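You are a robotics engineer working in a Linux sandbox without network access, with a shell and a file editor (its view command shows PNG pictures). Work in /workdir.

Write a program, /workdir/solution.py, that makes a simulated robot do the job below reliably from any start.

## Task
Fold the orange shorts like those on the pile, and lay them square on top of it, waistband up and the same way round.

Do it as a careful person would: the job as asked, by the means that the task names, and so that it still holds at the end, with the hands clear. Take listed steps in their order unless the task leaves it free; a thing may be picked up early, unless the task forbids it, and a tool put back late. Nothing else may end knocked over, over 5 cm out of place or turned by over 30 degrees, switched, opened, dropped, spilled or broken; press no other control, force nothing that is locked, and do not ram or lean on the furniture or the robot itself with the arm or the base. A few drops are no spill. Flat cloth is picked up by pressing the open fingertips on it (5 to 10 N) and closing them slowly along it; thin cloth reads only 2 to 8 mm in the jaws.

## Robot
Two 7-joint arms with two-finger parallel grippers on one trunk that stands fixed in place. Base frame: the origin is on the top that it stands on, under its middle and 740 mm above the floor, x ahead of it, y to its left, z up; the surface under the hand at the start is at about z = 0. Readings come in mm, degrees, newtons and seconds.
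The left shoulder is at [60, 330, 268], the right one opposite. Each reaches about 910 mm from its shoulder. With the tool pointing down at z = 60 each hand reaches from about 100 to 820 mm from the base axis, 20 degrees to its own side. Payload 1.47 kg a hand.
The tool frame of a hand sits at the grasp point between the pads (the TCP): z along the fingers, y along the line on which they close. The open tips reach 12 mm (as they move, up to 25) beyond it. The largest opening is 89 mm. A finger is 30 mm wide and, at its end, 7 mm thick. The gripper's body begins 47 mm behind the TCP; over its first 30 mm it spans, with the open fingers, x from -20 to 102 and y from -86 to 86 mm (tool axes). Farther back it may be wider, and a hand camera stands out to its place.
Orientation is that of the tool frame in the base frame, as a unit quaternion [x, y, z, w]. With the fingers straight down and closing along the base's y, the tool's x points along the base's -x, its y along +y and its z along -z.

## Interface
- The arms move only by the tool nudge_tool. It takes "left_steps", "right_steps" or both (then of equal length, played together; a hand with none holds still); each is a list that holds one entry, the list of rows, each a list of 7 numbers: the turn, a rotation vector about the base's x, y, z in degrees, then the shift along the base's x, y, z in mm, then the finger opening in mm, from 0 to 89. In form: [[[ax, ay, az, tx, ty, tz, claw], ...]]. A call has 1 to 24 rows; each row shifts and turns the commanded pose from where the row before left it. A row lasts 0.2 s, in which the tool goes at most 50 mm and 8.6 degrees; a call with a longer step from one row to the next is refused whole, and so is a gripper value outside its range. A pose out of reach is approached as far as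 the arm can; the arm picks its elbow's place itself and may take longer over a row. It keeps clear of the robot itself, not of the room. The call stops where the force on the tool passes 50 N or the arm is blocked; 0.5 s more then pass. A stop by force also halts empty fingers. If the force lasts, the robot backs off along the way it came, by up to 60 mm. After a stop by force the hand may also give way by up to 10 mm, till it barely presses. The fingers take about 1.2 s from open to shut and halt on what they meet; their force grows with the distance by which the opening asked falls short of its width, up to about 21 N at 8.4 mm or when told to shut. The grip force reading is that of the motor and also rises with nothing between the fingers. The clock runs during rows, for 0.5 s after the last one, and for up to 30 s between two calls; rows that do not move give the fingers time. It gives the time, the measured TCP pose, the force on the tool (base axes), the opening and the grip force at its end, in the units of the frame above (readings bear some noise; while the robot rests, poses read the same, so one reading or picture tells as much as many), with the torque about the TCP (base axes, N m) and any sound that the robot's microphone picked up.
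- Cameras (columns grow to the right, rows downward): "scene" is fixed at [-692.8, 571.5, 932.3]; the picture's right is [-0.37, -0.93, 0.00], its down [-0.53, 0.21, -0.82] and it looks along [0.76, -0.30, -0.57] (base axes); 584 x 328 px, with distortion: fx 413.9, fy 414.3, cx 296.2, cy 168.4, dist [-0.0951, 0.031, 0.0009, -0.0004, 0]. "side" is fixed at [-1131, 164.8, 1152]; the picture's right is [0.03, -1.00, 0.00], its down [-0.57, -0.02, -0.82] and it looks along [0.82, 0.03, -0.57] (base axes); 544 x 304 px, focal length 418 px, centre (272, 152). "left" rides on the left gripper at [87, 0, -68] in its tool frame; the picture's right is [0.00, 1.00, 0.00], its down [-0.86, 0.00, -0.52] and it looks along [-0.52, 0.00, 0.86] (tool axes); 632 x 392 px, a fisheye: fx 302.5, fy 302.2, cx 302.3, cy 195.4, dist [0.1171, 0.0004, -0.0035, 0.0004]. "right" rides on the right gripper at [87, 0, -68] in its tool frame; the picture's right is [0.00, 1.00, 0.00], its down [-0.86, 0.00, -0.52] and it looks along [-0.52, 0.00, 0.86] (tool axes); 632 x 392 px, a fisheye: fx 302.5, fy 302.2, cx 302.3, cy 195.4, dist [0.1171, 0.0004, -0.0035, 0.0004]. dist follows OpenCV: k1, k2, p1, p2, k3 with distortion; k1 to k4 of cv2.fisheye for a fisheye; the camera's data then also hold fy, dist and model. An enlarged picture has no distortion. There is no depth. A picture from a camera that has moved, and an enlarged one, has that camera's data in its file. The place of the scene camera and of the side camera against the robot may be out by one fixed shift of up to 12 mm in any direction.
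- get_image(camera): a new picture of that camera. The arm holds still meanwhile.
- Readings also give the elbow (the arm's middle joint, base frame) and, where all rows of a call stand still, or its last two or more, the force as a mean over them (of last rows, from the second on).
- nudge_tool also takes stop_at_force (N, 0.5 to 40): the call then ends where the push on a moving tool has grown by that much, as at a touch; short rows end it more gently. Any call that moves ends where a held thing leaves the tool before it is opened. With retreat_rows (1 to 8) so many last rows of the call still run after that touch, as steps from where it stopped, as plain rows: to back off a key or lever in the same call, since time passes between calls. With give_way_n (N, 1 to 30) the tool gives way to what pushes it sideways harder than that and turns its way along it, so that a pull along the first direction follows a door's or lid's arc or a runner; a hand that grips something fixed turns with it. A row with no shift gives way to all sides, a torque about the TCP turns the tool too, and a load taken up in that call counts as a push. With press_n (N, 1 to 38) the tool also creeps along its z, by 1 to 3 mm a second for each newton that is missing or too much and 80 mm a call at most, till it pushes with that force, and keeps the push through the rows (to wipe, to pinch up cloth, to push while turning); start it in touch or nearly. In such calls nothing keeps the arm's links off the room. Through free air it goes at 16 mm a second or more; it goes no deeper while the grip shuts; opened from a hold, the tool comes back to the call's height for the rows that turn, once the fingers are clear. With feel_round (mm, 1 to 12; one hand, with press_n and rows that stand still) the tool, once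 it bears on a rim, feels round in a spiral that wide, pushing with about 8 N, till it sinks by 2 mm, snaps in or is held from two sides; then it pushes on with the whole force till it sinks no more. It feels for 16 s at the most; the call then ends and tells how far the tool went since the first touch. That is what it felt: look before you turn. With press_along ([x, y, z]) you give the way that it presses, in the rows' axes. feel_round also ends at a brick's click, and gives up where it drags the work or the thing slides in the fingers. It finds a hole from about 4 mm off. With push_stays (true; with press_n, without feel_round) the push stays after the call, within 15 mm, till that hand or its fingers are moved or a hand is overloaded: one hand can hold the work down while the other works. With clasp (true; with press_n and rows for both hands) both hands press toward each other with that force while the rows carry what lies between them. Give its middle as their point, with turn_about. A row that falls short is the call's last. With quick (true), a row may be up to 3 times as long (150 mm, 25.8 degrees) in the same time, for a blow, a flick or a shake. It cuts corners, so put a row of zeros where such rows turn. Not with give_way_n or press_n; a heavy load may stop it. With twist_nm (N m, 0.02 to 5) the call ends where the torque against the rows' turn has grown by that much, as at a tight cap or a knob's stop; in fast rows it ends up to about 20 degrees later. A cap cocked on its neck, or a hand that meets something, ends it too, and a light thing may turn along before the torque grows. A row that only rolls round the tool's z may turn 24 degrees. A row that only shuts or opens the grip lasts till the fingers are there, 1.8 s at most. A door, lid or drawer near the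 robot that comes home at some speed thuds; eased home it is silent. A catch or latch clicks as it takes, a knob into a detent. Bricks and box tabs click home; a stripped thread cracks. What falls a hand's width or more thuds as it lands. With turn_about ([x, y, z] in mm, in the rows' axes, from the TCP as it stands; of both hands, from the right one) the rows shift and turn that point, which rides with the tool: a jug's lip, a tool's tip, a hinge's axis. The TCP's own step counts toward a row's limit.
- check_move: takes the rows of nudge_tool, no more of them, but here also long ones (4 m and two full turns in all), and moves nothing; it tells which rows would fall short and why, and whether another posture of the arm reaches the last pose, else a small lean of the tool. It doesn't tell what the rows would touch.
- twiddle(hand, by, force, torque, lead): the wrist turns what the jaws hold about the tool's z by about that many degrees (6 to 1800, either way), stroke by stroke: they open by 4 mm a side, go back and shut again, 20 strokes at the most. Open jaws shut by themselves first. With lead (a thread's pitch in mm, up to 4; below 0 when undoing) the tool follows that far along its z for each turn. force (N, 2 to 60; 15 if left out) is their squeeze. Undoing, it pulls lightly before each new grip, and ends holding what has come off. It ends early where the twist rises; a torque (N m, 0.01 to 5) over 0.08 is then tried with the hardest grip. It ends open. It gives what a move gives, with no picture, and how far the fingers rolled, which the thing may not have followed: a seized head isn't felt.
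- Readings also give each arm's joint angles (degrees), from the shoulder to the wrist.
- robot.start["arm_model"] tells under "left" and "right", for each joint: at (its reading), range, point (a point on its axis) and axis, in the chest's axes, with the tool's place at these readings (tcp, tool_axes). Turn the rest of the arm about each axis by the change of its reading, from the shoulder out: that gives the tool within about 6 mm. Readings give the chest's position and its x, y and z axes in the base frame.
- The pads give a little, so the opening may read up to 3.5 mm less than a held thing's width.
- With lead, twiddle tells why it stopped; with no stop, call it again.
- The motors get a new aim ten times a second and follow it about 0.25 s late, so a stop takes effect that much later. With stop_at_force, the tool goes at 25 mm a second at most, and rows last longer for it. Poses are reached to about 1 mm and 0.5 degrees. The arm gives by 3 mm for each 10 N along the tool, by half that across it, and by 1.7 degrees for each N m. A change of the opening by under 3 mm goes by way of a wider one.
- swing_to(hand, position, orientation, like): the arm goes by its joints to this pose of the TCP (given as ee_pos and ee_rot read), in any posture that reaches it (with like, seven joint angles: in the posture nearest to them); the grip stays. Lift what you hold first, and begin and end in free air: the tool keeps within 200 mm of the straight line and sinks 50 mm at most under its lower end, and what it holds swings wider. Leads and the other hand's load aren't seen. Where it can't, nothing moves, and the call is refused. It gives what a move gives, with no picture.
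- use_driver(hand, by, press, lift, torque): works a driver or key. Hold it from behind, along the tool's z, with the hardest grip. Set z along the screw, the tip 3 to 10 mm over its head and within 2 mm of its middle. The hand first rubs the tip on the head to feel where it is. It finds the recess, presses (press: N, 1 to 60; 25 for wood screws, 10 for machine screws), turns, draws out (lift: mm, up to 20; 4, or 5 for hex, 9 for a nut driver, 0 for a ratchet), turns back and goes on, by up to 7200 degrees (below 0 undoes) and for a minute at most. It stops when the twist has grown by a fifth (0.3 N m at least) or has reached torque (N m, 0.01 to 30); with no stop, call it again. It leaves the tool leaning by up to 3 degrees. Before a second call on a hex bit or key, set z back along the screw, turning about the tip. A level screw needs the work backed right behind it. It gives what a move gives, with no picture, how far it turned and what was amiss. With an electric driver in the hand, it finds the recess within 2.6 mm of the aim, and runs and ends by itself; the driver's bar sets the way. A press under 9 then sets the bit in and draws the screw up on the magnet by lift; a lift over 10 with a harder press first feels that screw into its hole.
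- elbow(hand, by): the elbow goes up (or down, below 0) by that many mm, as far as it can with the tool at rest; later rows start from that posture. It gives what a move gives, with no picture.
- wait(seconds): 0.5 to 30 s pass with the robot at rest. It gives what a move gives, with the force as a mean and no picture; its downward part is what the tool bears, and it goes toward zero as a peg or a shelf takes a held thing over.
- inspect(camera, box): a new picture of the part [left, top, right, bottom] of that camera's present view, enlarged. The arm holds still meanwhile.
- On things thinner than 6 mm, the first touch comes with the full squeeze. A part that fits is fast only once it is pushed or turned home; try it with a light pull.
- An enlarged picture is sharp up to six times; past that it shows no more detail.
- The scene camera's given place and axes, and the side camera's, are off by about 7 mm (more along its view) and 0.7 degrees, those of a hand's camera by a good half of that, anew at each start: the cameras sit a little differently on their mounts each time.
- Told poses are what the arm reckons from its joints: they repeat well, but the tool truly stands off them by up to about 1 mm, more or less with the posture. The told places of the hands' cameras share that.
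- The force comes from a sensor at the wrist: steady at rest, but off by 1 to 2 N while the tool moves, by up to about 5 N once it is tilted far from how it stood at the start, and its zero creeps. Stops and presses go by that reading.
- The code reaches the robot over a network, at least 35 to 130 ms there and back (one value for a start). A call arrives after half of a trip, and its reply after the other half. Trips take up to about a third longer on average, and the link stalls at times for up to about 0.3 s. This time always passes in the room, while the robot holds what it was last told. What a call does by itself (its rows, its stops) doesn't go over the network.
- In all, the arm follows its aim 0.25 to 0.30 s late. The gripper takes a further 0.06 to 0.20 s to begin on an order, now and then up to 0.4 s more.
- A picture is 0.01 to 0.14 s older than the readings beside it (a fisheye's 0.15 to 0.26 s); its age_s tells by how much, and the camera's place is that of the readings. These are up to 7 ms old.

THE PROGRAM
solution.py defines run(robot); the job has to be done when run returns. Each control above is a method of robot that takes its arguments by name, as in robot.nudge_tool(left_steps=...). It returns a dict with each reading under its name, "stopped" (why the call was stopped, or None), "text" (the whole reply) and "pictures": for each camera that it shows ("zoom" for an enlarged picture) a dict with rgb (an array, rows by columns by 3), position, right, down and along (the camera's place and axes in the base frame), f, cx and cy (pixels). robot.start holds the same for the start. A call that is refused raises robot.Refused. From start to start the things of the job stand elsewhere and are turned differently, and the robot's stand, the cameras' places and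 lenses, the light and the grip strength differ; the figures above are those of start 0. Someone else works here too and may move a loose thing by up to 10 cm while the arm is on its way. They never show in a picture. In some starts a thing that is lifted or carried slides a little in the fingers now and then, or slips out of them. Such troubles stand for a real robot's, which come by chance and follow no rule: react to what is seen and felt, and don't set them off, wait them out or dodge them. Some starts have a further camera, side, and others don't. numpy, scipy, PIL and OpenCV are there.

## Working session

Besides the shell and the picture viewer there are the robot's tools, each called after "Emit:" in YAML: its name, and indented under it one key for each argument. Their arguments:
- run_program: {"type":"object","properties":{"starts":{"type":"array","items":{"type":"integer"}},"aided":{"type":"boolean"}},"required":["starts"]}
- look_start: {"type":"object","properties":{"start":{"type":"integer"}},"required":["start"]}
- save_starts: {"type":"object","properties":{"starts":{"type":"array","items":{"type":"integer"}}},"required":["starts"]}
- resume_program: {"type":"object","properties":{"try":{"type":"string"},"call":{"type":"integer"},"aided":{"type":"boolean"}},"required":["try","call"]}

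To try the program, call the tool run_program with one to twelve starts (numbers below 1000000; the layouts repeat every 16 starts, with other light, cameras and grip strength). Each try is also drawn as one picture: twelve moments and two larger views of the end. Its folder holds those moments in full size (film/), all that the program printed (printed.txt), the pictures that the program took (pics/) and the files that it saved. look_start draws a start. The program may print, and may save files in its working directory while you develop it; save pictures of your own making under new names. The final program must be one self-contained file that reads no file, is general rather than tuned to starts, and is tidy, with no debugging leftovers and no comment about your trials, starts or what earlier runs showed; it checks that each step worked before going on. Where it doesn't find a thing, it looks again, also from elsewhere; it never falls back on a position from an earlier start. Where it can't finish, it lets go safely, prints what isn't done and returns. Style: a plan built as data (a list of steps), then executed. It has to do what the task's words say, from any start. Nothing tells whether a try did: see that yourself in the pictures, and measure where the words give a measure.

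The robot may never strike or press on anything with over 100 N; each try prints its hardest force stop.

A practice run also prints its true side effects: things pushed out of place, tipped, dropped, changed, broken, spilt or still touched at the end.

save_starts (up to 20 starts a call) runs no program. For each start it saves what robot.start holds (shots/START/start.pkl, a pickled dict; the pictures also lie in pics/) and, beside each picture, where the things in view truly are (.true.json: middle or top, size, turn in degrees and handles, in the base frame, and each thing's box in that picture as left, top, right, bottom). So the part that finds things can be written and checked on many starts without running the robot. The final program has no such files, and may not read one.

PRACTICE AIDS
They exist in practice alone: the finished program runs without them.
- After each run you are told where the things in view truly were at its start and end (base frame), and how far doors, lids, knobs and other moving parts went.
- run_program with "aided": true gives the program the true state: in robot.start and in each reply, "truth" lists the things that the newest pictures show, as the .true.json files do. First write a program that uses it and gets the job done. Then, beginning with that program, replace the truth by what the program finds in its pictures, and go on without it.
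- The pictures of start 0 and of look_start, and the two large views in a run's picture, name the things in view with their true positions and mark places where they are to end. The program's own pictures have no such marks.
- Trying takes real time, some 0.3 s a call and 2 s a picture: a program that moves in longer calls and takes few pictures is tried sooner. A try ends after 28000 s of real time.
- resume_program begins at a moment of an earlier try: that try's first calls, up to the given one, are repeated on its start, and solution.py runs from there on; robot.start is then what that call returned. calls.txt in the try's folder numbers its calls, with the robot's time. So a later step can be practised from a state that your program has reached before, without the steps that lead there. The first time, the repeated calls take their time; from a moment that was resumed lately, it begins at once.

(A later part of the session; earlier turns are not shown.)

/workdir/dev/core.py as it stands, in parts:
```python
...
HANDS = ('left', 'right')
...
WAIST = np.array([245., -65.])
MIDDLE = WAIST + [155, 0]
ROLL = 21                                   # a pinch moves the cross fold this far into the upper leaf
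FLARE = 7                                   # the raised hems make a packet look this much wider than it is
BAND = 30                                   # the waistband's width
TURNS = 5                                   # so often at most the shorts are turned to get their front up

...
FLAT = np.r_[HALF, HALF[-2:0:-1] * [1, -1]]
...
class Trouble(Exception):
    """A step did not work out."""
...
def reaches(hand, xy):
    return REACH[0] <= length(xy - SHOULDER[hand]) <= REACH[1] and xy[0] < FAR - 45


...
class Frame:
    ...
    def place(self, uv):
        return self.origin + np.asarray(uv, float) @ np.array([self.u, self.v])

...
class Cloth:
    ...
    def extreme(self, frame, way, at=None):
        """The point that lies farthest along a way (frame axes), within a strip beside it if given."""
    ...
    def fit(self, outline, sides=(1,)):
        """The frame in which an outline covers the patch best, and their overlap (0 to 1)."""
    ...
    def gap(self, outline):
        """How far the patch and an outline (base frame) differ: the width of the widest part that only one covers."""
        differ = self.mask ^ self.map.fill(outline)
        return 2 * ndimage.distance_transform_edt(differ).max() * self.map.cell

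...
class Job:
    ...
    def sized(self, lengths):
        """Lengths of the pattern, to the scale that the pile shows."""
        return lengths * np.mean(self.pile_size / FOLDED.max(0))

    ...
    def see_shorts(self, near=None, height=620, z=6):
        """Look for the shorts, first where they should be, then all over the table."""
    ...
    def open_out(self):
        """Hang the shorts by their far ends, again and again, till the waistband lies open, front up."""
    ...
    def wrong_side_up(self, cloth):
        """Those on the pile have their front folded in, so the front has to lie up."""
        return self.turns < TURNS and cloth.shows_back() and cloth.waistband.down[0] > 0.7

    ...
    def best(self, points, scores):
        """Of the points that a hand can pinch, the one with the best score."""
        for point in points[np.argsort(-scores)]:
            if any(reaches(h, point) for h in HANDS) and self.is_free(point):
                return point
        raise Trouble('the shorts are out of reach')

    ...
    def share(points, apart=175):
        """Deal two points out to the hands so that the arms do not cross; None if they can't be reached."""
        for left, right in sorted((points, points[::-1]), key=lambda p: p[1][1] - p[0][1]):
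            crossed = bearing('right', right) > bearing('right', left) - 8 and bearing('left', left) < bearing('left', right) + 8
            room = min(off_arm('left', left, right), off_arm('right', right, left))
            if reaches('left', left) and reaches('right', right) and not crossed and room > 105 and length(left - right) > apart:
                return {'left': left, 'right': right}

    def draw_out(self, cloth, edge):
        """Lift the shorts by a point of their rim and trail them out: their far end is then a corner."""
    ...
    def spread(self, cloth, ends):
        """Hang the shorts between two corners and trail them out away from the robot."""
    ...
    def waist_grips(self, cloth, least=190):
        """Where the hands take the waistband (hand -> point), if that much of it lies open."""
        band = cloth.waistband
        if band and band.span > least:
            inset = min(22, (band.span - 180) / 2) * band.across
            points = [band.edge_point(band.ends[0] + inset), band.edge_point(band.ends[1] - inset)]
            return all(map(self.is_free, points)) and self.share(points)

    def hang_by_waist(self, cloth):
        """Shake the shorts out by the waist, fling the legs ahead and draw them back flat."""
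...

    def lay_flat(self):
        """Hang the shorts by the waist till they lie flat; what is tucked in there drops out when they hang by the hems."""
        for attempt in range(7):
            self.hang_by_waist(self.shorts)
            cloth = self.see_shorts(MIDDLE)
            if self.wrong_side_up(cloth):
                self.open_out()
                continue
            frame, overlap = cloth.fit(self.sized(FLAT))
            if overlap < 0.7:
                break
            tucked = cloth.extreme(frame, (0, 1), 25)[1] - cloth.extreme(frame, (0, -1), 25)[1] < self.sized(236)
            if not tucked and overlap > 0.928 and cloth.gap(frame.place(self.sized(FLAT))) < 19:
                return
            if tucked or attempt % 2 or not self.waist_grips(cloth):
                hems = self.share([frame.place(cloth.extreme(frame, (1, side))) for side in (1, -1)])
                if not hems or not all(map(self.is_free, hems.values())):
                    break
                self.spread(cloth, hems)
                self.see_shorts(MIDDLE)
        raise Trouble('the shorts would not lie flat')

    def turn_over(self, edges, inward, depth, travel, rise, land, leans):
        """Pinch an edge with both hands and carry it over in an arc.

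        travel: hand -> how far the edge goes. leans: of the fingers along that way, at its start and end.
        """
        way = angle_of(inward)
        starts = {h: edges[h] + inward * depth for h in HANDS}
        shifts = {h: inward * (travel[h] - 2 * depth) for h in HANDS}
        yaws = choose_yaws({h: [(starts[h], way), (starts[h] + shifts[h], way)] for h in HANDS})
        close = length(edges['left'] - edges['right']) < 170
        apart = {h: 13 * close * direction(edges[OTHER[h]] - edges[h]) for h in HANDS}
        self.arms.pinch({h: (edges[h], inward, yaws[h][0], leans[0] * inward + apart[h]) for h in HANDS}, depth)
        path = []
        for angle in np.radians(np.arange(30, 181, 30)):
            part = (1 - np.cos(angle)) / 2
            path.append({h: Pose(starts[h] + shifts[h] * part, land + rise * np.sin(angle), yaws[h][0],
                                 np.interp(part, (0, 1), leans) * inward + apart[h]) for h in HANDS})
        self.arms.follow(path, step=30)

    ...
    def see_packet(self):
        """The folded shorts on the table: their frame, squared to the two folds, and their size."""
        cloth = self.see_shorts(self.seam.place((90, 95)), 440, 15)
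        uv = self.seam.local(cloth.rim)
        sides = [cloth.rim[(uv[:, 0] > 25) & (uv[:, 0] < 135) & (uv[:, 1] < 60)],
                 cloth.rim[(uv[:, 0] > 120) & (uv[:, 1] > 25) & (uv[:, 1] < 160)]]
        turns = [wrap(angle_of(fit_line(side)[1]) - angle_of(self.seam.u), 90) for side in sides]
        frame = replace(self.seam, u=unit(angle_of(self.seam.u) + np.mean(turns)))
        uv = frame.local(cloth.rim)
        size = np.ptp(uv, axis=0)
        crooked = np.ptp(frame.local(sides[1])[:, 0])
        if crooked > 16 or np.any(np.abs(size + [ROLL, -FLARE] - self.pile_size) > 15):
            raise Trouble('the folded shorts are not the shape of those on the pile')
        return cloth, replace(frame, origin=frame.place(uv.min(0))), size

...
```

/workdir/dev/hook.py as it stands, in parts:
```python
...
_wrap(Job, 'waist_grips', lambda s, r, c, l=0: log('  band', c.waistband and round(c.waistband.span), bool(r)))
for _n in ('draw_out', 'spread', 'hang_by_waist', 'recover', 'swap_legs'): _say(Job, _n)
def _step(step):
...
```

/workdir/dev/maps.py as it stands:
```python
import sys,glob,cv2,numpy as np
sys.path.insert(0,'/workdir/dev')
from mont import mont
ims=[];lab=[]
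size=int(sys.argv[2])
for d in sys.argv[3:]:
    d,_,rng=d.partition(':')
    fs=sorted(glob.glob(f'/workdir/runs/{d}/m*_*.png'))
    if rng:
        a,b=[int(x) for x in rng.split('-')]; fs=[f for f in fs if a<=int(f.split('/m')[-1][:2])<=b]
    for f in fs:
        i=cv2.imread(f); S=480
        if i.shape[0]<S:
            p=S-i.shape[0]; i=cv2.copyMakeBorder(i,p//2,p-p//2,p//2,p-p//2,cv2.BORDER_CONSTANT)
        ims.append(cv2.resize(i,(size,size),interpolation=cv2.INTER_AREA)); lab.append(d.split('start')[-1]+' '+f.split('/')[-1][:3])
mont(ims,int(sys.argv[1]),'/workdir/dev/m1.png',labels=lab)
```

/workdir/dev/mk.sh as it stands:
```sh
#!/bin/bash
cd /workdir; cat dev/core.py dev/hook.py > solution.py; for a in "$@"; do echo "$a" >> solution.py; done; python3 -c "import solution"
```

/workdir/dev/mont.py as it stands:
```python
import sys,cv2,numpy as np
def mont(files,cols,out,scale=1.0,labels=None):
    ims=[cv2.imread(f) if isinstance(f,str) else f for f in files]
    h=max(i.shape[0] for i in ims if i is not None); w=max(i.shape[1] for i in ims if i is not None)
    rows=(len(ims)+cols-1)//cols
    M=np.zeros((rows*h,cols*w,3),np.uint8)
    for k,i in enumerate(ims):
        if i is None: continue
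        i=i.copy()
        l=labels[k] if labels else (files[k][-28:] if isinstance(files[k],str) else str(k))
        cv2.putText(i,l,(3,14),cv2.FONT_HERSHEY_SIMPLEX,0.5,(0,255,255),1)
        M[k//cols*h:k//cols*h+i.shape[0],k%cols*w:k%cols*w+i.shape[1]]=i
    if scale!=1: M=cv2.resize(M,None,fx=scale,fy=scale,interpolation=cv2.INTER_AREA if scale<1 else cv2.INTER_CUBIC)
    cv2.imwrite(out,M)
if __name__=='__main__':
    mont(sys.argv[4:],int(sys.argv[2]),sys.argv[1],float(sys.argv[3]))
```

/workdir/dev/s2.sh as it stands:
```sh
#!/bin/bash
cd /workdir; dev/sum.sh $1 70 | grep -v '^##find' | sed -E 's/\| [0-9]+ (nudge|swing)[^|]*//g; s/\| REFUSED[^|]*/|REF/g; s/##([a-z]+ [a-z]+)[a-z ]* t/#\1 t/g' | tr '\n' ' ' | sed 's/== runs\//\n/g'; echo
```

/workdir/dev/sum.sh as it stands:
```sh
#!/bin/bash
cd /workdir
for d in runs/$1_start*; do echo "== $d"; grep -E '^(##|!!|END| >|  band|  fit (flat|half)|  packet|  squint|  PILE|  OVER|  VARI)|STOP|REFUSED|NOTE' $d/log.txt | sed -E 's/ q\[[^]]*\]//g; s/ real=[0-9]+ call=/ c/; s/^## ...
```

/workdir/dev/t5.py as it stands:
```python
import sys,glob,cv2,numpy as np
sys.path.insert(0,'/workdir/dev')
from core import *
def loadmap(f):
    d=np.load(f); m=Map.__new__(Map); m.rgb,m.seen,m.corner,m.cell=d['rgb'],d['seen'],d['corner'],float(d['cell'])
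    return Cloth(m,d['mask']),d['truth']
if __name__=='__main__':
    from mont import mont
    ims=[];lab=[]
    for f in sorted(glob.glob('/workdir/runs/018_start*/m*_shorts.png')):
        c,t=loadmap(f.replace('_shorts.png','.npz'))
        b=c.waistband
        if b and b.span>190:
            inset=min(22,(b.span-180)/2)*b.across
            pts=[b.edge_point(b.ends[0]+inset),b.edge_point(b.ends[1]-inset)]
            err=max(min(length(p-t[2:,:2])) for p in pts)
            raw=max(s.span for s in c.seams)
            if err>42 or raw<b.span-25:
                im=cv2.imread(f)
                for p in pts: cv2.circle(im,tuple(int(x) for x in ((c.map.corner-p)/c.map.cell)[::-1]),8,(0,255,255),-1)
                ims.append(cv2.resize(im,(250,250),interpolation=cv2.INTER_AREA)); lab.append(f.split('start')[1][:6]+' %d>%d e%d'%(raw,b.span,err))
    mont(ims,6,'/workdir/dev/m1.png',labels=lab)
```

View /workdir/dev/m1.png

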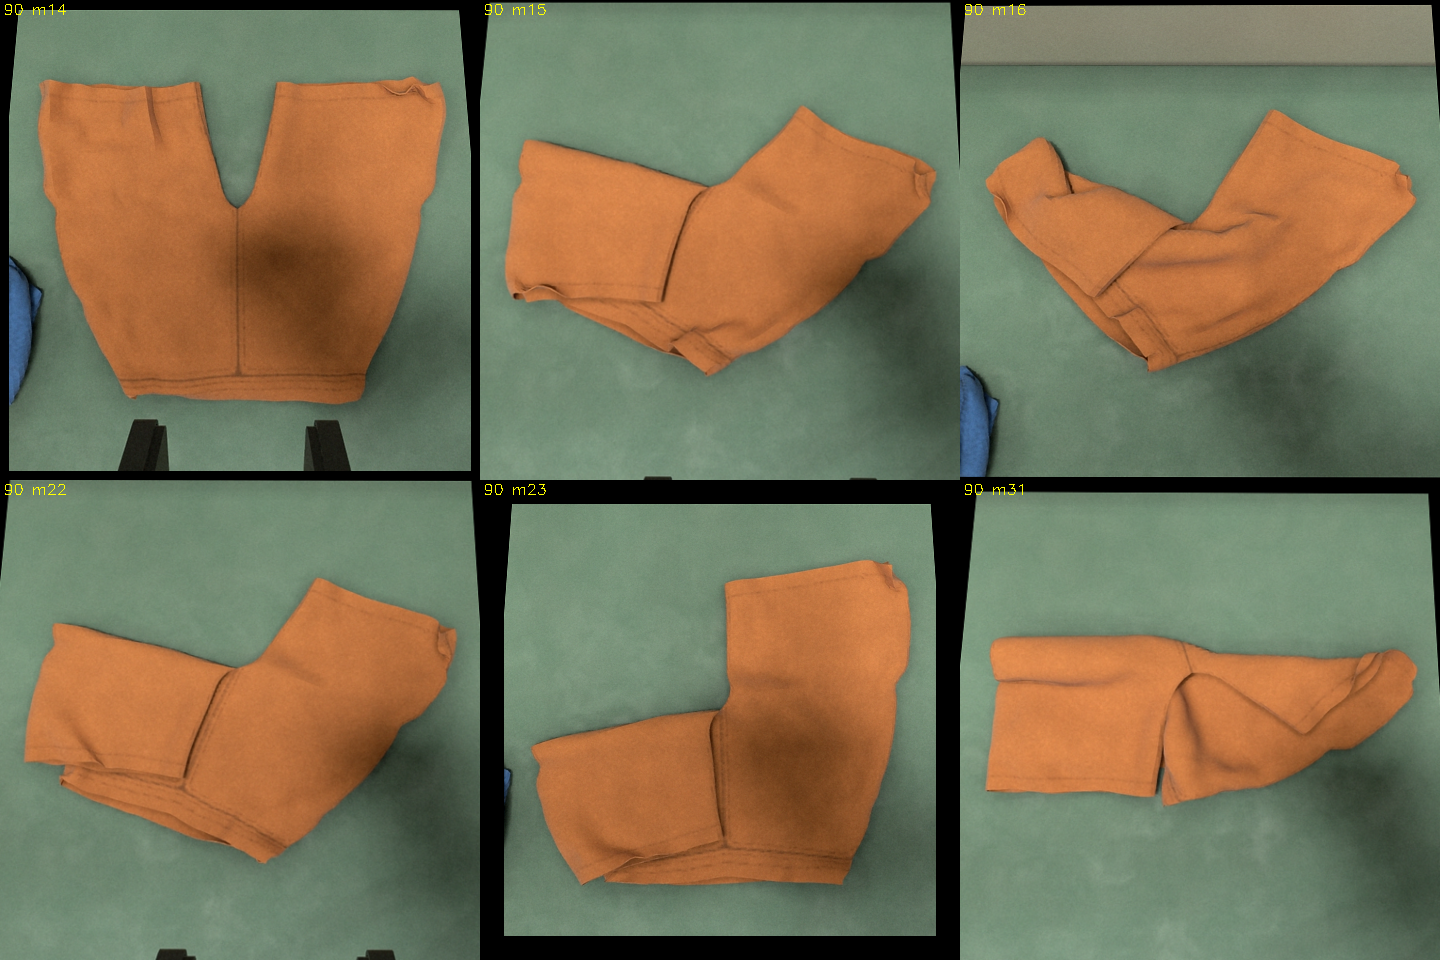

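```bash
cd /workdir/dev; cp core.py core_v5.py; python3 - <<'E'
s=open('core.py').read()
def rep(a,b,n=1):
    global s
    assert s.count(a)==n,(a,s.count(a))
    s=s.replace(a,b)
a=s.index("    def lay_flat(self):"); b=s.index("    def turn_over(self")
s=s[:a]+'''    def free_legs(self, cloth):
        """Hang the shorts by the waist's corner above the longer leg, so that a leg caught at the other one drops out."""
        side = np.sign(cloth.rim[np.argmax(cloth.rim[:, 0]), 1] - WAIST[1])
        self.draw_out(cloth, self.best(cloth.rim, cloth.rim @ [-2, side]))

    def lay_flat(self):
        """Hang the shorts by the waist till they lie flat; what is tucked in there drops out when they hang by the hems."""
        for attempt in range(10):
            self.hang_by_waist(self.shorts)
            cloth = self.see_shorts(MIDDLE)
            frame, overlap = cloth.fit(self.sized(FLAT))
            if overlap < 0.78:
                self.free_legs(cloth)
            elif not self.wrong_side_up(cloth):
                tucked = cloth.extreme(frame, (0, 1), 25)[1] - cloth.extreme(frame, (0, -1), 25)[1] < self.sized(236)
                if not tucked and overlap > 0.928 and cloth.gap(frame.place(self.sized(FLAT))) < 19:
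                    return
                if not tucked and attempt % 2 == 0 and self.waist_grips(cloth):
                    continue
                hems = self.share([frame.place(cloth.extreme(frame, (1, side))) for side in (1, -1)])
                if hems and all(map(self.is_free, hems.values())) and attempt % 6 < 5:
                    self.spread(cloth, hems)
                else:
                    self.free_legs(cloth)
            self.open_out()
        raise Trouble('the shorts would not lie flat')

'''+s[b:]
rep("TURNS = 5 ","TURNS = 8 ")
rep("np.abs(size + [ROLL, -FLARE] - self.pile_size) > 15)","np.abs(size + [ROLL + 2, -FLARE] - self.pile_size) > [13, 15])")
open('core.py','w').write(s)
E
sed -i "s/'swap_legs'): _say/'swap_legs', 'free_legs'): _say/" hook.py; cat x3.py; sed -n 255,262p ../runs/028_start90/calls.txt | cut -c1-150
python3 - <<'E'
import sys; sys.path.insert(0,'/workdir/dev')
from t5 import *
for k in (23,25,27,29):
    c,_=loadmap(f'/workdir/runs/028_start90/m{k}.npz')
    side=np.sign(c.rim[np.argmax(c.rim[:,0]),1]-WAIST[1]); p=c.rim[np.argmax(c.rim@[-2,side])]
    print(k,side,p,reaches('right',p),c.fit(FLAT)[1])
E
```

```text
def _side(job):
    p = job.pile.place((95, 100))
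    job.arms.swing('right', Pose(p + [200, 30], 130, 0, np.array([-40, 0]), 0))
    job.robot.inspect(camera='right', box=[150, 60, 460, 260]); log(' side', _truth())
def _set(job):
    job.pile = Frame(np.array([193., -400.5]), unit(182.8), 1); job.pile_size = np.array([192., 212]); job.pile_top = 45.3
    job.check_pile(); log(job.overhang)
PLAN[:] = [_step(Step(FIND, _set, FIND)), PLAN[-3], PLAN[-2], _step(Step('side', _side, FIND))]
_init = Job.__init__
def _i(self, robot):
    robot.start = dict(robot.start); robot.start['pictures'] = {h: robot.get_image(camera=h)['pictures'][h] for h in HANDS}
    _init(self, robot)
Job.__init__ = _i
255 560.0 s swing_to
256 562.1 s swing_to
257 562.2 s get_image
258 562.4 s inspect
259 564.4 s nudge_tool
260 565.7 s nudge_tool
261 567.1 s swing_to
262 567.1 s get_image
23 -1.0 [ 248.5 -181. ] True 0.7000327108698314
25 -1.0 [ 253.5 -172. ] True 0.6992641626390611
27 -1.0 [ 250.75 -191.  ] True 0.6920520511762547
29 -1.0 [ 259.  -164.5] True 0.6956059305443925
```

```bash
cd /workdir; cat > dev/x4.py <<'E'
T_MAX = 1150
_init = Job.__init__
def _i(self, robot):
    robot.start = dict(robot.start); robot.start['pictures'] = {h: robot.get_image(camera=h)['pictures'][h] for h in HANDS}
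    _init(self, robot)
Job.__init__ = _i
STOP_AT = 'fold leg on leg'
E
dev/mk.sh "$(cat dev/x4.py)"
```

```text
(no output)
```

Emit:
resume_program:
  try: "runs/028_start90"
  call: 258

```text
start 90: the program ran to its end; ended at 846 s after 130 calls; force stops 0; side effects: none; picture: runs/029_start90/film.png
truly, at the start (base frame, mm): orange shorts middle [51.0, 160.0, 33.0], its own corners (two of the hem, then the upper outer ends) [[92.0, 154.0, 1.0], [74.0, 235.0, 2.0], [23.0, 198.0, 1.0], [25.0, 157.0, 1.0]], the middle of its top edge [-49.0, 145.0, 6.0], 25% lying open; blue plug middle [449.0, 581.0, 7.0], turned -90.0 degrees; blue t-shirt middle [290.0, 261.0, 29.0], its own corners (two of the hem, then the upper outer ends) [[392.0, 213.0, 2.0], [293.0, 324.0, 1.0], [293.0, 303.0, 20.0], [326.0, 181.0, 1.0]], the middle of its top edge [222.0, 283.0, 5.0], 21% lying open
truly, at the end (base frame, mm): orange shorts middle [408.0, -61.0, 5.0], its own corners (two of the hem, then the upper outer ends) [[565.0, -246.0, 17.0], [557.0, 135.0, 12.0], [256.0, 51.0, 9.0], [260.0, -177.0, 10.0]], the middle of its top edge [249.0, -66.0, 2.0], 92% lying open; blue t-shirt middle [290.0, 261.0, 29.0], its own corners (two of the hem, then the upper outer ends) [[392.0, 213.0, 2.0], [293.0, 324.0, 1.0], [293.0, 303.0, 20.0], [326.0, 183.0, 1.0]], the middle of its top edge [222.0, 283.0, 5.0], 21% lying open; blue plug middle [449.0, 581.0, 7.0], turned -90.0 degrees
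```

```bash
cd /workdir; dev/s2.sh 029; python3 dev/maps.py 6 250 029_start90:4-30
```

```text
029_start90 #open the t591 c19|b239+|#lay them t596 c22|W|b239+|flat0.701g129| > free_legs|D|b209-|D|b-|S|b-|S| > swap_legs|D|b-|S|b256+|W|b256+|flat0.947g11 #fold leg t846 c130|END real=4654| 
```

View /workdir/dev/m1.png

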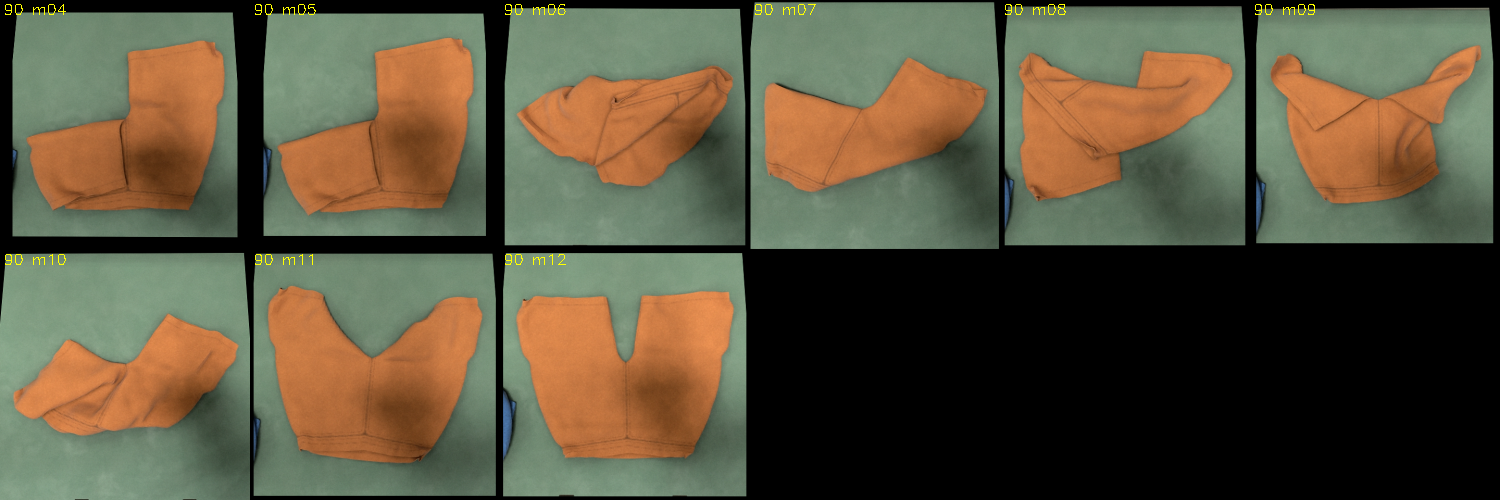

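```bash
cd /workdir; cp dev/core.py solution.py; python3 -m pyflakes solution.py 2>&1 | head; python3 -c "import solution; print(len(solution.PLAN))"; grep -n "open(\|np.load\|imwrite\|truth\|print(" solution.py; grep -n "#" solution.py | grep -v "# ----" | cut -c1-170; awk 'length>135' solution.py | wc -l; sed -n '/^@dataclass(frozen=True)\nclass Step/,$p' solution.py | head -5; tail -52 solution.py
```

```text
python3.13: No module named pyflakes
13
1088:            print(f'{step.name}: {trouble}')
1093:                print(f'while letting go: {further}')
1095:                print('Not done: ' + '; '.join(names[at:]))
1098:    print('The shorts lie folded on the pile.')
19:POSTS = [*SHOULDER.values(), np.zeros(2)]   # the arms' columns and the mast between them
20:REACH = (215, 690)                          # of a hand that points down, from its shoulder
21:FAR = 680                                   # no part of a hand goes farther ahead
22:TIP = np.array([0, 0, 25.])                 # the closed fingertips in the tool frame
23:PILE_VIEW = 370                             # a camera's height over what it measures
24:SLANTS = (0, -15, 15, -30, 30)              # how far a pinch of a corner may be askew
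25:EMPTY = 1.4                                 # jaws that read less hold nothing
27:# The shorts lie flat with the middle of the waist here and the legs ahead: both hands reach all of them.
31:ROLL = 21                                   # a pinch moves the cross fold this far into the upper leaf
32:FLARE = 7                                   # the raised hems make a packet look this much wider than it is
33:BAND = 30                                   # the waistband's width
34:TURNS = 8                                   # so often at most the shorts are turned to get their front up
36:# Outlines as (distance from the waist edge, distance from the centre seam).
425:        self.last_hold = None                       # where a hand was when it last held the cloth
426:        self.missed = []                            # edges that were tried in vain since the last good pinch
559:        self.mount = {}                             # the cameras' places in their tool frames
563:        self.squint = {h: np.zeros(2) for h in HANDS}    # how far each camera's aim is off, in radians
565:        self.shorts = None                          # as last seen
566:        self.held = []                              # where they were held last
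567:        self.others = None                          # places that other things take up
568:        self.seam = None                            # the frame of the folding on the table
569:        self.turns = 0                              # how often the shorts were turned to get their front up
903:        lag = dict(zip(hands, (8, -8)))     # the crotch holds the inner end of the fold back
1055:    back_to: str    # the step to go on from after trouble
1074:TROUBLES = 10       # it gives up after so many setbacks,
1075:PATIENCE = 2400     # or at one that comes after so many seconds
1
            arms.park(OTHER[hand])
            self.trail(hand)


@dataclass(frozen=True)
class Step:
    name: str
    action: callable
    back_to: str    # the step to go on from after trouble


FIND, AGAIN, OPEN = 'find the shorts and the pile', 'keep the pile free', 'open the shorts out'
PLAN = [
    Step(FIND, Job.find_things, FIND),
    Step("feel the pile's height", Job.feel_pile, FIND),
    Step('check the camera', Job.aim_camera, FIND),
    Step(AGAIN, Job.take_off_pile, OPEN),
    Step(OPEN, Job.open_out, AGAIN),
    Step('lay them flat', Job.lay_flat, OPEN),
    Step('fold leg on leg', Job.fold_leg_on_leg, OPEN),
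    Step('fold the legs up', Job.fold_legs_up, OPEN),
    Step('measure the pile', Job.measure_pile, FIND),
    Step('lay them on the pile', Job.lay_on_pile, AGAIN),
    Step('pat them down', Job.pat_down, 'check the pile'),
    Step('check the pile', Job.check_pile, AGAIN),
    Step('take the hands away', Job.clear, 'take the hands away'),
]
TROUBLES = 10       # it gives up after so many setbacks,
PATIENCE = 2400     # or at one that comes after so many seconds


def run(robot):
    job = Job(robot)
    names = [step.name for step in PLAN]
    at = troubles = 0
    while at < len(PLAN):
        step = PLAN[at]
        try:
            step.action(job)
            at += 1
        except (Trouble, robot.Refused, ValueError) as trouble:
            print(f'{step.name}: {trouble}')
            troubles += 1
            try:
                job.recover()
            except (Trouble, robot.Refused) as further:
                print(f'while letting go: {further}')
            if troubles >= TROUBLES or job.arms.reading['time'] > PATIENCE:
                print('Not done: ' + '; '.join(names[at:]))
                return
            at = names.index(step.back_to)
    print('The shorts lie folded on the pile.')
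```

Emit:
run_program:
  starts: [103,104,105,106,108,112,113,114,116,118,126,127]

```text
start 103: the program ran to its end; ended at 312 s after 143 calls; force stops 0; side effects: none; picture: runs/030_start103/film.png
truly, at the start (base frame, mm): orange shorts middle [101.0, 160.0, 33.0], its own corners (two of the hem, then the upper outer ends) [[142.0, 154.0, 1.0], [124.0, 235.0, 2.0], [73.0, 198.0, 1.0], [75.0, 157.0, 1.0]], the middle of its top edge [1.0, 145.0, 6.0], 25% lying open; blue t-shirt middle [340.0, 260.0, 29.0], its own corners (two of the hem, then the upper outer ends) [[442.0, 212.0, 2.0], [343.0, 324.0, 1.0], [343.0, 303.0, 20.0], [376.0, 181.0, 1.0]], the middle of its top edge [272.0, 283.0, 5.0], 21% lying open; blue plug middle [499.0, 581.0, 7.0], turned -90.0 degrees
truly, at the end (base frame, mm): orange shorts middle [88.0, -540.0, 57.0], its own corners (two of the hem, then the upper outer ends) [[144.0, -625.0, 47.0], [164.0, -635.0, 51.0], [183.0, -560.0, 47.0], [179.0, -556.0, 80.0]], the middle of its top edge [187.0, -445.0, 59.0], 32% lying open; blue t-shirt middle [340.0, 260.0, 29.0], its own corners (two of the hem, then the upper outer ends) [[442.0, 212.0, 2.0], [343.0, 324.0, 1.0], [343.0, 303.0, 20.0], [376.0, 181.0, 1.0]], the middle of its top edge [272.0, 283.0, 5.0], 21% lying open; blue t-shirt middle [326.0, -627.0, 28.0], its own corners (two of the hem, then the upper outer ends) [[348.0, -545.0, 2.0], [425.0, -710.0, 9.0], [302.0, -684.0, 1.0], [309.0, -600.0, 1.0]], the middle of its top edge [306.0, -692.0, 3.0], 20% lying open; folded orange shorts middle [96.0, -548.0, 38.0], turned -85.0 degrees
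The shorts lie folded on the pile.

start 104: the program ran to its end; ended at 573 s after 271 calls; force stops 0; side effects: none; picture: runs/030_start104/film.png
truly, at the start (base frame, mm): orange shorts middle [101.0, 160.0, 33.0], its own corners (two of the hem, then the upper outer ends) [[142.0, 154.0, 1.0], [124.0, 235.0, 2.0], [73.0, 198.0, 1.0], [75.0, 157.0, 1.0]], the middle of its top edge [1.0, 145.0, 6.0], 25% lying open; blue t-shirt middle [340.0, 260.0, 29.0], its own corners (two of the hem, then the upper outer ends) [[442.0, 212.0, 2.0], [343.0, 324.0, 1.0], [343.0, 303.0, 20.0], [376.0, 181.0, 1.0]], the middle of its top edge [272.0, 283.0, 5.0], 21% lying open; blue plug middle [499.0, 581.0, 7.0], turned -90.0 degrees
truly, at the end (base frame, mm): orange shorts middle [112.0, -503.0, 56.0], its own corners (two of the hem, then the upper outer ends) [[162.0, -601.0, 45.0], [180.0, -602.0, 59.0], [212.0, -527.0, 51.0], [198.0, -527.0, 74.0]], the middle of its top edge [220.0, -417.0, 60.0], 31% lying open; blue t-shirt middle [340.0, 261.0, 28.0], its own corners (two of the hem, then the upper outer ends) [[442.0, 212.0, 2.0], [343.0, 324.0, 1.0], [343.0, 303.0, 20.0], [376.0, 181.0, 1.0]], the middle of its top edge [272.0, 283.0, 5.0], 21% lying open; folded orange shorts middle [116.0, -511.0, 38.0], turned -90.0 degrees; blue t-shirt middle [326.0, -627.0, 28.0], its own corners (two of the hem, then the upper outer ends) [[348.0, -545.0, 2.0], [425.0, -710.0, 9.0], [302.0, -684.0, 1.0], [309.0, -600.0, 1.0]], the middle of its top edge [306.0, -692.0, 3.0], 20% lying open; folded orange shorts middle [108.0, -522.0, 22.0], turned -89.0 degrees; folded orange shorts middle [112.0, -514.0, 7.0], turned -91.0 degrees
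lay them on the pile: the folded shorts are not the shape of those on the pile
The shorts lie folded on the pile.

start 105: the program ran to its end; ended at 1096 s after 526 calls; force stops 0; side effects: none; picture: runs/030_start105/film.png
truly, at the start (base frame, mm): orange shorts middle [51.0, 160.0, 33.0], its own corners (two of the hem, then the upper outer ends) [[92.0, 154.0, 1.0], [74.0, 235.0, 2.0], [23.0, 198.0, 1.0], [25.0, 157.0, 1.0]], the middle of its top edge [-49.0, 145.0, 6.0], 25% lying open; blue plug middle [449.0, 581.0, 7.0], turned -90.0 degrees; blue t-shirt middle [290.0, 260.0, 29.0], its own corners (two of the hem, then the upper outer ends) [[392.0, 212.0, 2.0], [293.0, 324.0, 1.0], [293.0, 303.0, 20.0], [326.0, 181.0, 1.0]], the middle of its top edge [222.0, 283.0, 5.0], 21% lying open
truly, at the end (base frame, mm): orange shorts middle [44.0, -568.0, 57.0], its own corners (two of the hem, then the upper outer ends) [[88.0, -662.0, 48.0], [97.0, -669.0, 59.0], [149.0, -593.0, 47.0], [153.0, -602.0, 70.0]], the middle of its top edge [155.0, -480.0, 60.0], 32% lying open; blue t-shirt middle [290.0, 260.0, 29.0], its own corners (two of the hem, then the upper outer ends) [[392.0, 212.0, 2.0], [293.0, 324.0, 1.0], [293.0, 303.0, 20.0], [326.0, 181.0, 1.0]], the middle of its top edge [222.0, 283.0, 5.0], 21% lying open; blue plug middle [449.0, 581.0, 7.0], turned -90.0 degrees; blue t-shirt middle [276.0, -627.0, 28.0], its own corners (two of the hem, then the upper outer ends) [[298.0, -545.0, 2.0], [375.0, -710.0, 9.0], [252.0, -684.0, 1.0], [259.0, -600.0, 1.0]], the middle of its top edge [256.0, -692.0, 3.0], 20% lying open
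The shorts lie folded on the pile.

start 106: the program ran to its end; ended at 437 s after 202 calls; force stops 0; side effects: none; picture: runs/030_start106/film.png
truly, at the start (base frame, mm): orange shorts middle [51.0, 160.0, 33.0], its own corners (two of the hem, then the upper outer ends) [[92.0, 154.0, 1.0], [74.0, 235.0, 2.0], [23.0, 198.0, 1.0], [25.0, 157.0, 1.0]], the middle of its top edge [-49.0, 145.0, 6.0], 25% lying open; blue plug middle [449.0, 581.0, 7.0], turned -90.0 degrees; blue t-shirt middle [290.0, 260.0, 29.0], its own corners (two of the hem, then the upper outer ends) [[392.0, 212.0, 2.0], [293.0, 324.0, 1.0], [293.0, 303.0, 20.0], [326.0, 181.0, 1.0]], the middle of its top edge [222.0, 283.0, 5.0], 21% lying open
truly, at the end (base frame, mm): orange shorts middle [45.0, -559.0, 57.0], its own corners (two of the hem, then the upper outer ends) [[83.0, -642.0, 48.0], [110.0, -650.0, 49.0], [149.0, -578.0, 49.0], [142.0, -590.0, 71.0]], the middle of its top edge [151.0, -467.0, 61.0], 32% lying open; blue t-shirt middle [290.0, 260.0, 29.0], its own corners (two of the hem, then the upper outer ends) [[392.0, 212.0, 2.0], [293.0, 324.0, 1.0], [293.0, 303.0, 20.0], [326.0, 181.0, 1.0]], the middle of its top edge [222.0, 283.0, 5.0], 21% lying open; blue plug middle [449.0, 581.0, 7.0], turned -90.0 degrees; blue t-shirt middle [276.0, -627.0, 28.0], its own corners (two of the hem, then the upper outer ends) [[298.0, -545.0, 2.0], [375.0, -710.0, 9.0], [252.0, -684.0, 1.0], [259.0, -600.0, 1.0]], the middle of its top edge [256.0, -692.0, 3.0], 20% lying open
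The shorts lie folded on the pile.

start 108: the program ran to its end; ended at 552 s after 243 calls; force stops 0; side effects: none; picture: runs/030_start108/film.png
truly, at the start (base frame, mm): orange shorts middle [101.0, 160.0, 33.0], its own corners (two of the hem, then the upper outer ends) [[142.0, 154.0, 1.0], [124.0, 235.0, 2.0], [73.0, 198.0, 1.0], [75.0, 157.0, 1.0]], the middle of its top edge [1.0, 145.0, 6.0], 25% lying open; blue t-shirt middle [340.0, 260.0, 29.0], its own corners (two of the hem, then the upper outer ends) [[442.0, 212.0, 2.0], [343.0, 324.0, 1.0], [343.0, 303.0, 20.0], [376.0, 181.0, 1.0]], the middle of its top edge [272.0, 283.0, 5.0], 21% lying open; blue plug middle [499.0, 581.0, 7.0], turned -90.0 degrees
truly, at the end (base frame, mm): orange shorts middle [92.0, -506.0, 56.0], its own corners (two of the hem, then the upper outer ends) [[137.0, -596.0, 48.0], [165.0, -581.0, 56.0], [187.0, -540.0, 49.0], [194.0, -528.0, 64.0]], the middle of its top edge [192.0, -409.0, 54.0], 32% lying open; blue t-shirt middle [340.0, 260.0, 29.0], its own corners (two of the hem, then the upper outer ends) [[442.0, 212.0, 2.0], [343.0, 324.0, 1.0], [343.0, 303.0, 20.0], [376.0, 181.0, 1.0]], the middle of its top edge [272.0, 283.0, 5.0], 21% lying open; folded orange shorts middle [102.0, -514.0, 38.0], turned -86.0 degrees; blue t-shirt middle [326.0, -627.0, 28.0], its own corners (two of the hem, then the upper outer ends) [[348.0, -545.0, 2.0], [425.0, -710.0, 9.0], [302.0, -684.0, 1.0], [309.0, -600.0, 1.0]], the middle of its top edge [306.0, -692.0, 3.0], 20% lying open; folded orange shorts middle [95.0, -524.0, 22.0], turned -85.0 degrees; folded orange shorts middle [99.0, -519.0, 7.0], turned -88.0 degrees
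open the shorts out: the cloth slipped out of the fingers
The shorts lie folded on the pile.

start 112: the program ran to its end; ended at 404 s after 181 calls; force stops 0; side effects: none; picture: runs/030_start112/film.png
truly, at the start (base frame, mm): orange shorts middle [103.0, 160.0, 27.0], its own corners (two of the hem, then the upper outer ends) [[103.0, 207.0, 2.0], [101.0, 107.0, 1.0], [94.0, 103.0, 32.0], [47.0, 115.0, 2.0]], the middle of its top edge [113.0, 78.0, 28.0], 27% lying open; blue plug middle [499.0, 581.0, 7.0], turned -90.0 degrees; blue t-shirt middle [340.0, 260.0, 29.0], its own corners (two of the hem, then the upper outer ends) [[442.0, 212.0, 2.0], [343.0, 324.0, 1.0], [343.0, 303.0, 20.0], [376.0, 181.0, 1.0]], the middle of its top edge [272.0, 283.0, 5.0], 21% lying open
truly, at the end (base frame, mm): orange shorts middle [114.0, -496.0, 56.0], its own corners (two of the hem, then the upper outer ends) [[161.0, -611.0, 47.0], [176.0, -586.0, 53.0], [218.0, -509.0, 53.0], [207.0, -505.0, 75.0]], the middle of its top edge [213.0, -396.0, 59.0], 32% lying open; blue t-shirt middle [340.0, 260.0, 29.0], its own corners (two of the hem, then the upper outer ends) [[442.0, 212.0, 2.0], [343.0, 324.0, 1.0], [343.0, 303.0, 20.0], [376.0, 181.0, 1.0]], the middle of its top edge [272.0, 283.0, 5.0], 21% lying open; folded orange shorts middle [121.0, -509.0, 38.0], turned -89.0 degrees; folded orange shorts middle [113.0, -520.0, 22.0], turned -88.0 degrees; blue t-shirt middle [326.0, -627.0, 28.0], its own corners (two of the hem, then the upper outer ends) [[348.0, -545.0, 2.0], [425.0, -710.0, 9.0], [302.0, -684.0, 1.0], [309.0, -600.0, 1.0]], the middle of its top edge [306.0, -692.0, 3.0], 20% lying open; folded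 orange shorts middle [117.0, -513.0, 7.0], turned -90.0 degrees
The shorts lie folded on the pile.

start 113: the program ran to its end; ended at 367 s after 159 calls; force stops 0; side effects: none; picture: runs/030_start113/film.png
truly, at the start (base frame, mm): orange shorts middle [101.0, 160.0, 33.0], its own corners (two of the hem, then the upper outer ends) [[142.0, 154.0, 1.0], [124.0, 235.0, 2.0], [73.0, 198.0, 1.0], [75.0, 157.0, 1.0]], the middle of its top edge [1.0, 145.0, 6.0], 25% lying open; blue plug middle [499.0, 581.0, 7.0], turned -90.0 degrees; blue t-shirt middle [340.0, 261.0, 29.0], its own corners (two of the hem, then the upper outer ends) [[442.0, 213.0, 2.0], [343.0, 324.0, 1.0], [343.0, 303.0, 20.0], [376.0, 181.0, 1.0]], the middle of its top edge [272.0, 283.0, 5.0], 21% lying open
truly, at the end (base frame, mm): orange shorts middle [87.0, -521.0, 56.0], its own corners (two of the hem, then the upper outer ends) [[124.0, -621.0, 49.0], [155.0, -612.0, 54.0], [179.0, -560.0, 47.0], [178.0, -567.0, 69.0]], the middle of its top edge [201.0, -446.0, 59.0], 31% lying open; blue t-shirt middle [340.0, 261.0, 29.0], its own corners (two of the hem, then the upper outer ends) [[442.0, 213.0, 2.0], [343.0, 324.0, 1.0], [343.0, 303.0, 20.0], [376.0, 181.0, 1.0]], the middle of its top edge [272.0, 283.0, 5.0], 21% lying open; blue t-shirt middle [326.0, -627.0, 28.0], its own corners (two of the hem, then the upper outer ends) [[348.0, -545.0, 2.0], [426.0, -710.0, 9.0], [303.0, -684.0, 1.0], [309.0, -600.0, 1.0]], the middle of its top edge [306.0, -692.0, 3.0], 20% lying open; folded orange shorts middle [96.0, -529.0, 38.0], turned -94.0 degrees
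The shorts lie folded on the pile.

start 114: the program ran to its end; ended at 333 s after 144 calls; force stops 0; side effects: none; picture: runs/030_start114/film.png
truly, at the start (base frame, mm): orange shorts middle [101.0, 160.0, 33.0], its own corners (two of the hem, then the upper outer ends) [[142.0, 154.0, 1.0], [124.0, 235.0, 2.0], [73.0, 198.0, 1.0], [75.0, 157.0, 1.0]], the middle of its top edge [1.0, 145.0, 6.0], 25% lying open; blue plug middle [499.0, 581.0, 7.0], turned -90.0 degrees; blue t-shirt middle [340.0, 261.0, 29.0], its own corners (two of the hem, then the upper outer ends) [[442.0, 213.0, 2.0], [343.0, 324.0, 1.0], [343.0, 303.0, 20.0], [376.0, 181.0, 1.0]], the middle of its top edge [272.0, 283.0, 5.0], 21% lying open
truly, at the end (base frame, mm): orange shorts middle [101.0, -532.0, 56.0], its own corners (two of the hem, then the upper outer ends) [[126.0, -638.0, 47.0], [142.0, -644.0, 51.0], [202.0, -568.0, 48.0], [194.0, -561.0, 72.0]], the middle of its top edge [219.0, -452.0, 58.0], 31% lying open; blue t-shirt middle [340.0, 261.0, 29.0], its own corners (two of the hem, then the upper outer ends) [[442.0, 213.0, 2.0], [343.0, 324.0, 1.0], [343.0, 303.0, 20.0], [376.0, 181.0, 1.0]], the middle of its top edge [272.0, 283.0, 5.0], 21% lying open; blue t-shirt middle [326.0, -627.0, 28.0], its own corners (two of the hem, then the upper outer ends) [[348.0, -545.0, 2.0], [426.0, -710.0, 9.0], [303.0, -684.0, 1.0], [309.0, -600.0, 1.0]], the middle of its top edge [306.0, -692.0, 3.0], 20% lying open; folded orange shorts middle [104.0, -543.0, 38.0], turned -96.0 degrees
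The shorts lie folded on the pile.

start 116: the program ran to its end; ended at 514 s after 228 calls; force stops 0; side effects: none; picture: runs/030_start116/film.png
truly, at the start (base frame, mm): orange shorts middle [45.0, 150.0, 33.0], its own corners (two of the hem, then the upper outer ends) [[4.0, 156.0, 1.0], [22.0, 75.0, 2.0], [73.0, 112.0, 1.0], [71.0, 153.0, 1.0]], the middle of its top edge [145.0, 165.0, 6.0], 25% lying open; blue plug middle [449.0, 581.0, 7.0], turned -90.0 degrees; blue t-shirt middle [290.0, 261.0, 29.0], its own corners (two of the hem, then the upper outer ends) [[392.0, 213.0, 2.0], [293.0, 324.0, 1.0], [293.0, 303.0, 20.0], [326.0, 181.0, 1.0]], the middle of its top edge [222.0, 283.0, 5.0], 21% lying open
truly, at the end (base frame, mm): orange shorts middle [41.0, -516.0, 57.0], its own corners (two of the hem, then the upper outer ends) [[94.0, -626.0, 49.0], [57.0, -609.0, 47.0], [124.0, -554.0, 62.0], [134.0, -553.0, 52.0]], the middle of its top edge [150.0, -447.0, 58.0], 31% lying open; blue t-shirt middle [289.0, 260.0, 29.0], its own corners (two of the hem, then the upper outer ends) [[392.0, 213.0, 2.0], [293.0, 324.0, 1.0], [293.0, 303.0, 20.0], [326.0, 181.0, 1.0]], the middle of its top edge [222.0, 283.0, 5.0], 21% lying open; blue plug middle [449.0, 581.0, 7.0], turned -90.0 degrees; blue t-shirt middle [276.0, -627.0, 28.0], its own corners (two of the hem, then the upper outer ends) [[298.0, -545.0, 2.0], [376.0, -710.0, 9.0], [253.0, -684.0, 1.0], [259.0, -600.0, 1.0]], the middle of its top edge [256.0, -692.0, 3.0], 20% lying open
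The shorts lie folded on the pile.

start 118: the program ran to its end; ended at 260 s after 117 calls; force stops 0; side effects: none; picture: runs/030_start118/film.png
truly, at the start (base frame, mm): orange shorts middle [95.0, 150.0, 33.0], its own corners (two of the hem, then the upper outer ends) [[54.0, 156.0, 1.0], [72.0, 75.0, 2.0], [123.0, 112.0, 1.0], [121.0, 153.0, 1.0]], the middle of its top edge [195.0, 165.0, 6.0], 25% lying open; blue t-shirt middle [340.0, 260.0, 29.0], its own corners (two of the hem, then the upper outer ends) [[442.0, 212.0, 2.0], [343.0, 324.0, 1.0], [343.0, 303.0, 20.0], [376.0, 181.0, 1.0]], the middle of its top edge [272.0, 283.0, 5.0], 21% lying open; blue plug middle [499.0, 581.0, 7.0], turned -90.0 degrees; blue t-shirt middle [326.0, -627.0, 28.0], its own corners (two of the hem, then the upper outer ends) [[348.0, -545.0, 2.0], [425.0, -710.0, 9.0], [302.0, -684.0, 1.0], [309.0, -600.0, 1.0]], the middle of its top edge [306.0, -692.0, 3.0], 20% lying open
truly, at the end (base frame, mm): orange shorts middle [106.0, -507.0, 56.0], its own corners (two of the hem, then the upper outer ends) [[131.0, -615.0, 47.0], [149.0, -603.0, 55.0], [199.0, -557.0, 47.0], [206.0, -555.0, 68.0]], the middle of its top edge [231.0, -440.0, 54.0], 32% lying open; blue t-shirt middle [340.0, 261.0, 28.0], its own corners (two of the hem, then the upper outer ends) [[442.0, 212.0, 2.0], [343.0, 324.0, 1.0], [343.0, 303.0, 20.0], [376.0, 181.0, 1.0]], the middle of its top edge [272.0, 283.0, 5.0], 21% lying open; folded orange shorts middle [115.0, -519.0, 38.0], turned -97.0 degrees; blue t-shirt middle [326.0, -627.0, 28.0], its own corners (two of the hem, then the upper outer ends) [[348.0, -545.0, 2.0], [425.0, -710.0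, 9.0], [302.0, -684.0, 1.0], [309.0, -600.0, 1.0]], the middle of its top edge [306.0, -692.0, 3.0], 20% lying open; folded orange shorts middle [103.0, -522.0, 22.0], turned -96.0 degrees; folded orange shorts middle [111.0, -513.0, 7.0], turned -99.0 degrees
The shorts lie folded on the pile.

start 126: the program ran to its end; ended at 349 s after 149 calls; force stops 0; side effects: none; picture: runs/030_start126/film.png
truly, at the start (base frame, mm): orange shorts middle [45.0, 150.0, 33.0], its own corners (two of the hem, then the upper outer ends) [[4.0, 156.0, 1.0], [22.0, 75.0, 2.0], [73.0, 112.0, 1.0], [71.0, 153.0, 1.0]], the middle of its top edge [145.0, 165.0, 6.0], 25% lying open; blue t-shirt middle [290.0, 261.0, 29.0], its own corners (two of the hem, then the upper outer ends) [[392.0, 213.0, 2.0], [293.0, 324.0, 1.0], [293.0, 303.0, 20.0], [326.0, 181.0, 1.0]], the middle of its top edge [222.0, 283.0, 5.0], 21% lying open; blue plug middle [449.0, 581.0, 7.0], turned -90.0 degrees
truly, at the end (base frame, mm): orange shorts middle [32.0, -512.0, 57.0], its own corners (two of the hem, then the upper outer ends) [[58.0, -616.0, 53.0], [79.0, -600.0, 56.0], [132.0, -553.0, 46.0], [137.0, -544.0, 66.0]], the middle of its top edge [149.0, -430.0, 53.0], 31% lying open; blue t-shirt middle [290.0, 261.0, 29.0], its own corners (two of the hem, then the upper outer ends) [[392.0, 213.0, 2.0], [293.0, 324.0, 1.0], [293.0, 303.0, 20.0], [326.0, 181.0, 1.0]], the middle of its top edge [222.0, 283.0, 5.0], 21% lying open; blue plug middle [449.0, 581.0, 7.0], turned -90.0 degrees; blue t-shirt middle [276.0, -627.0, 28.0], its own corners (two of the hem, then the upper outer ends) [[298.0, -545.0, 2.0], [376.0, -710.0, 9.0], [253.0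, -684.0, 1.0], [259.0, -600.0, 1.0]], the middle of its top edge [256.0, -692.0, 3.0], 20% lying open
The shorts lie folded on the pile.

start 127: the program ran to its end; ended at 618 s after 288 calls; force stops 0; side effects: none; picture: runs/030_start127/film.png
truly, at the start (base frame, mm): orange shorts middle [101.0, 160.0, 33.0], its own corners (two of the hem, then the upper outer ends) [[142.0, 154.0, 1.0], [124.0, 235.0, 2.0], [73.0, 198.0, 1.0], [75.0, 157.0, 1.0]], the middle of its top edge [1.0, 145.0, 6.0], 25% lying open; blue t-shirt middle [340.0, 261.0, 29.0], its own corners (two of the hem, then the upper outer ends) [[442.0, 213.0, 2.0], [343.0, 324.0, 1.0], [343.0, 303.0, 20.0], [376.0, 181.0, 1.0]], the middle of its top edge [272.0, 283.0, 5.0], 21% lying open; blue plug middle [499.0, 581.0, 7.0], turned -90.0 degrees
truly, at the end (base frame, mm): orange shorts middle [107.0, -511.0, 57.0], its own corners (two of the hem, then the upper outer ends) [[137.0, -600.0, 51.0], [169.0, -620.0, 41.0], [201.0, -543.0, 50.0], [202.0, -542.0, 76.0]], the middle of its top edge [217.0, -428.0, 54.0], 31% lying open; blue t-shirt middle [340.0, 261.0, 28.0], its own corners (two of the hem, then the upper outer ends) [[442.0, 213.0, 2.0], [343.0, 324.0, 1.0], [343.0, 303.0, 20.0], [376.0, 181.0, 1.0]], the middle of its top edge [272.0, 283.0, 5.0], 21% lying open; folded orange shorts middle [115.0, -521.0, 38.0], turned -95.0 degrees; blue t-shirt middle [326.0, -627.0, 28.0], its own corners (two of the hem, then the upper outer ends) [[348.0, -545.0, 2.0], [426.0, -710.0, 9.0], [303.0, -684.0, 1.0], [309.0, -600.0, 1.0]], the middle of its top edge [306.0, -692.0, 3.0], 20% lying open; folded orange shorts middle [105.0, -527.0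, 22.0], turned -94.0 degrees; folded orange shorts middle [110.0, -518.0, 7.0], turned -96.0 degrees
The shorts lie folded on the pile.
```

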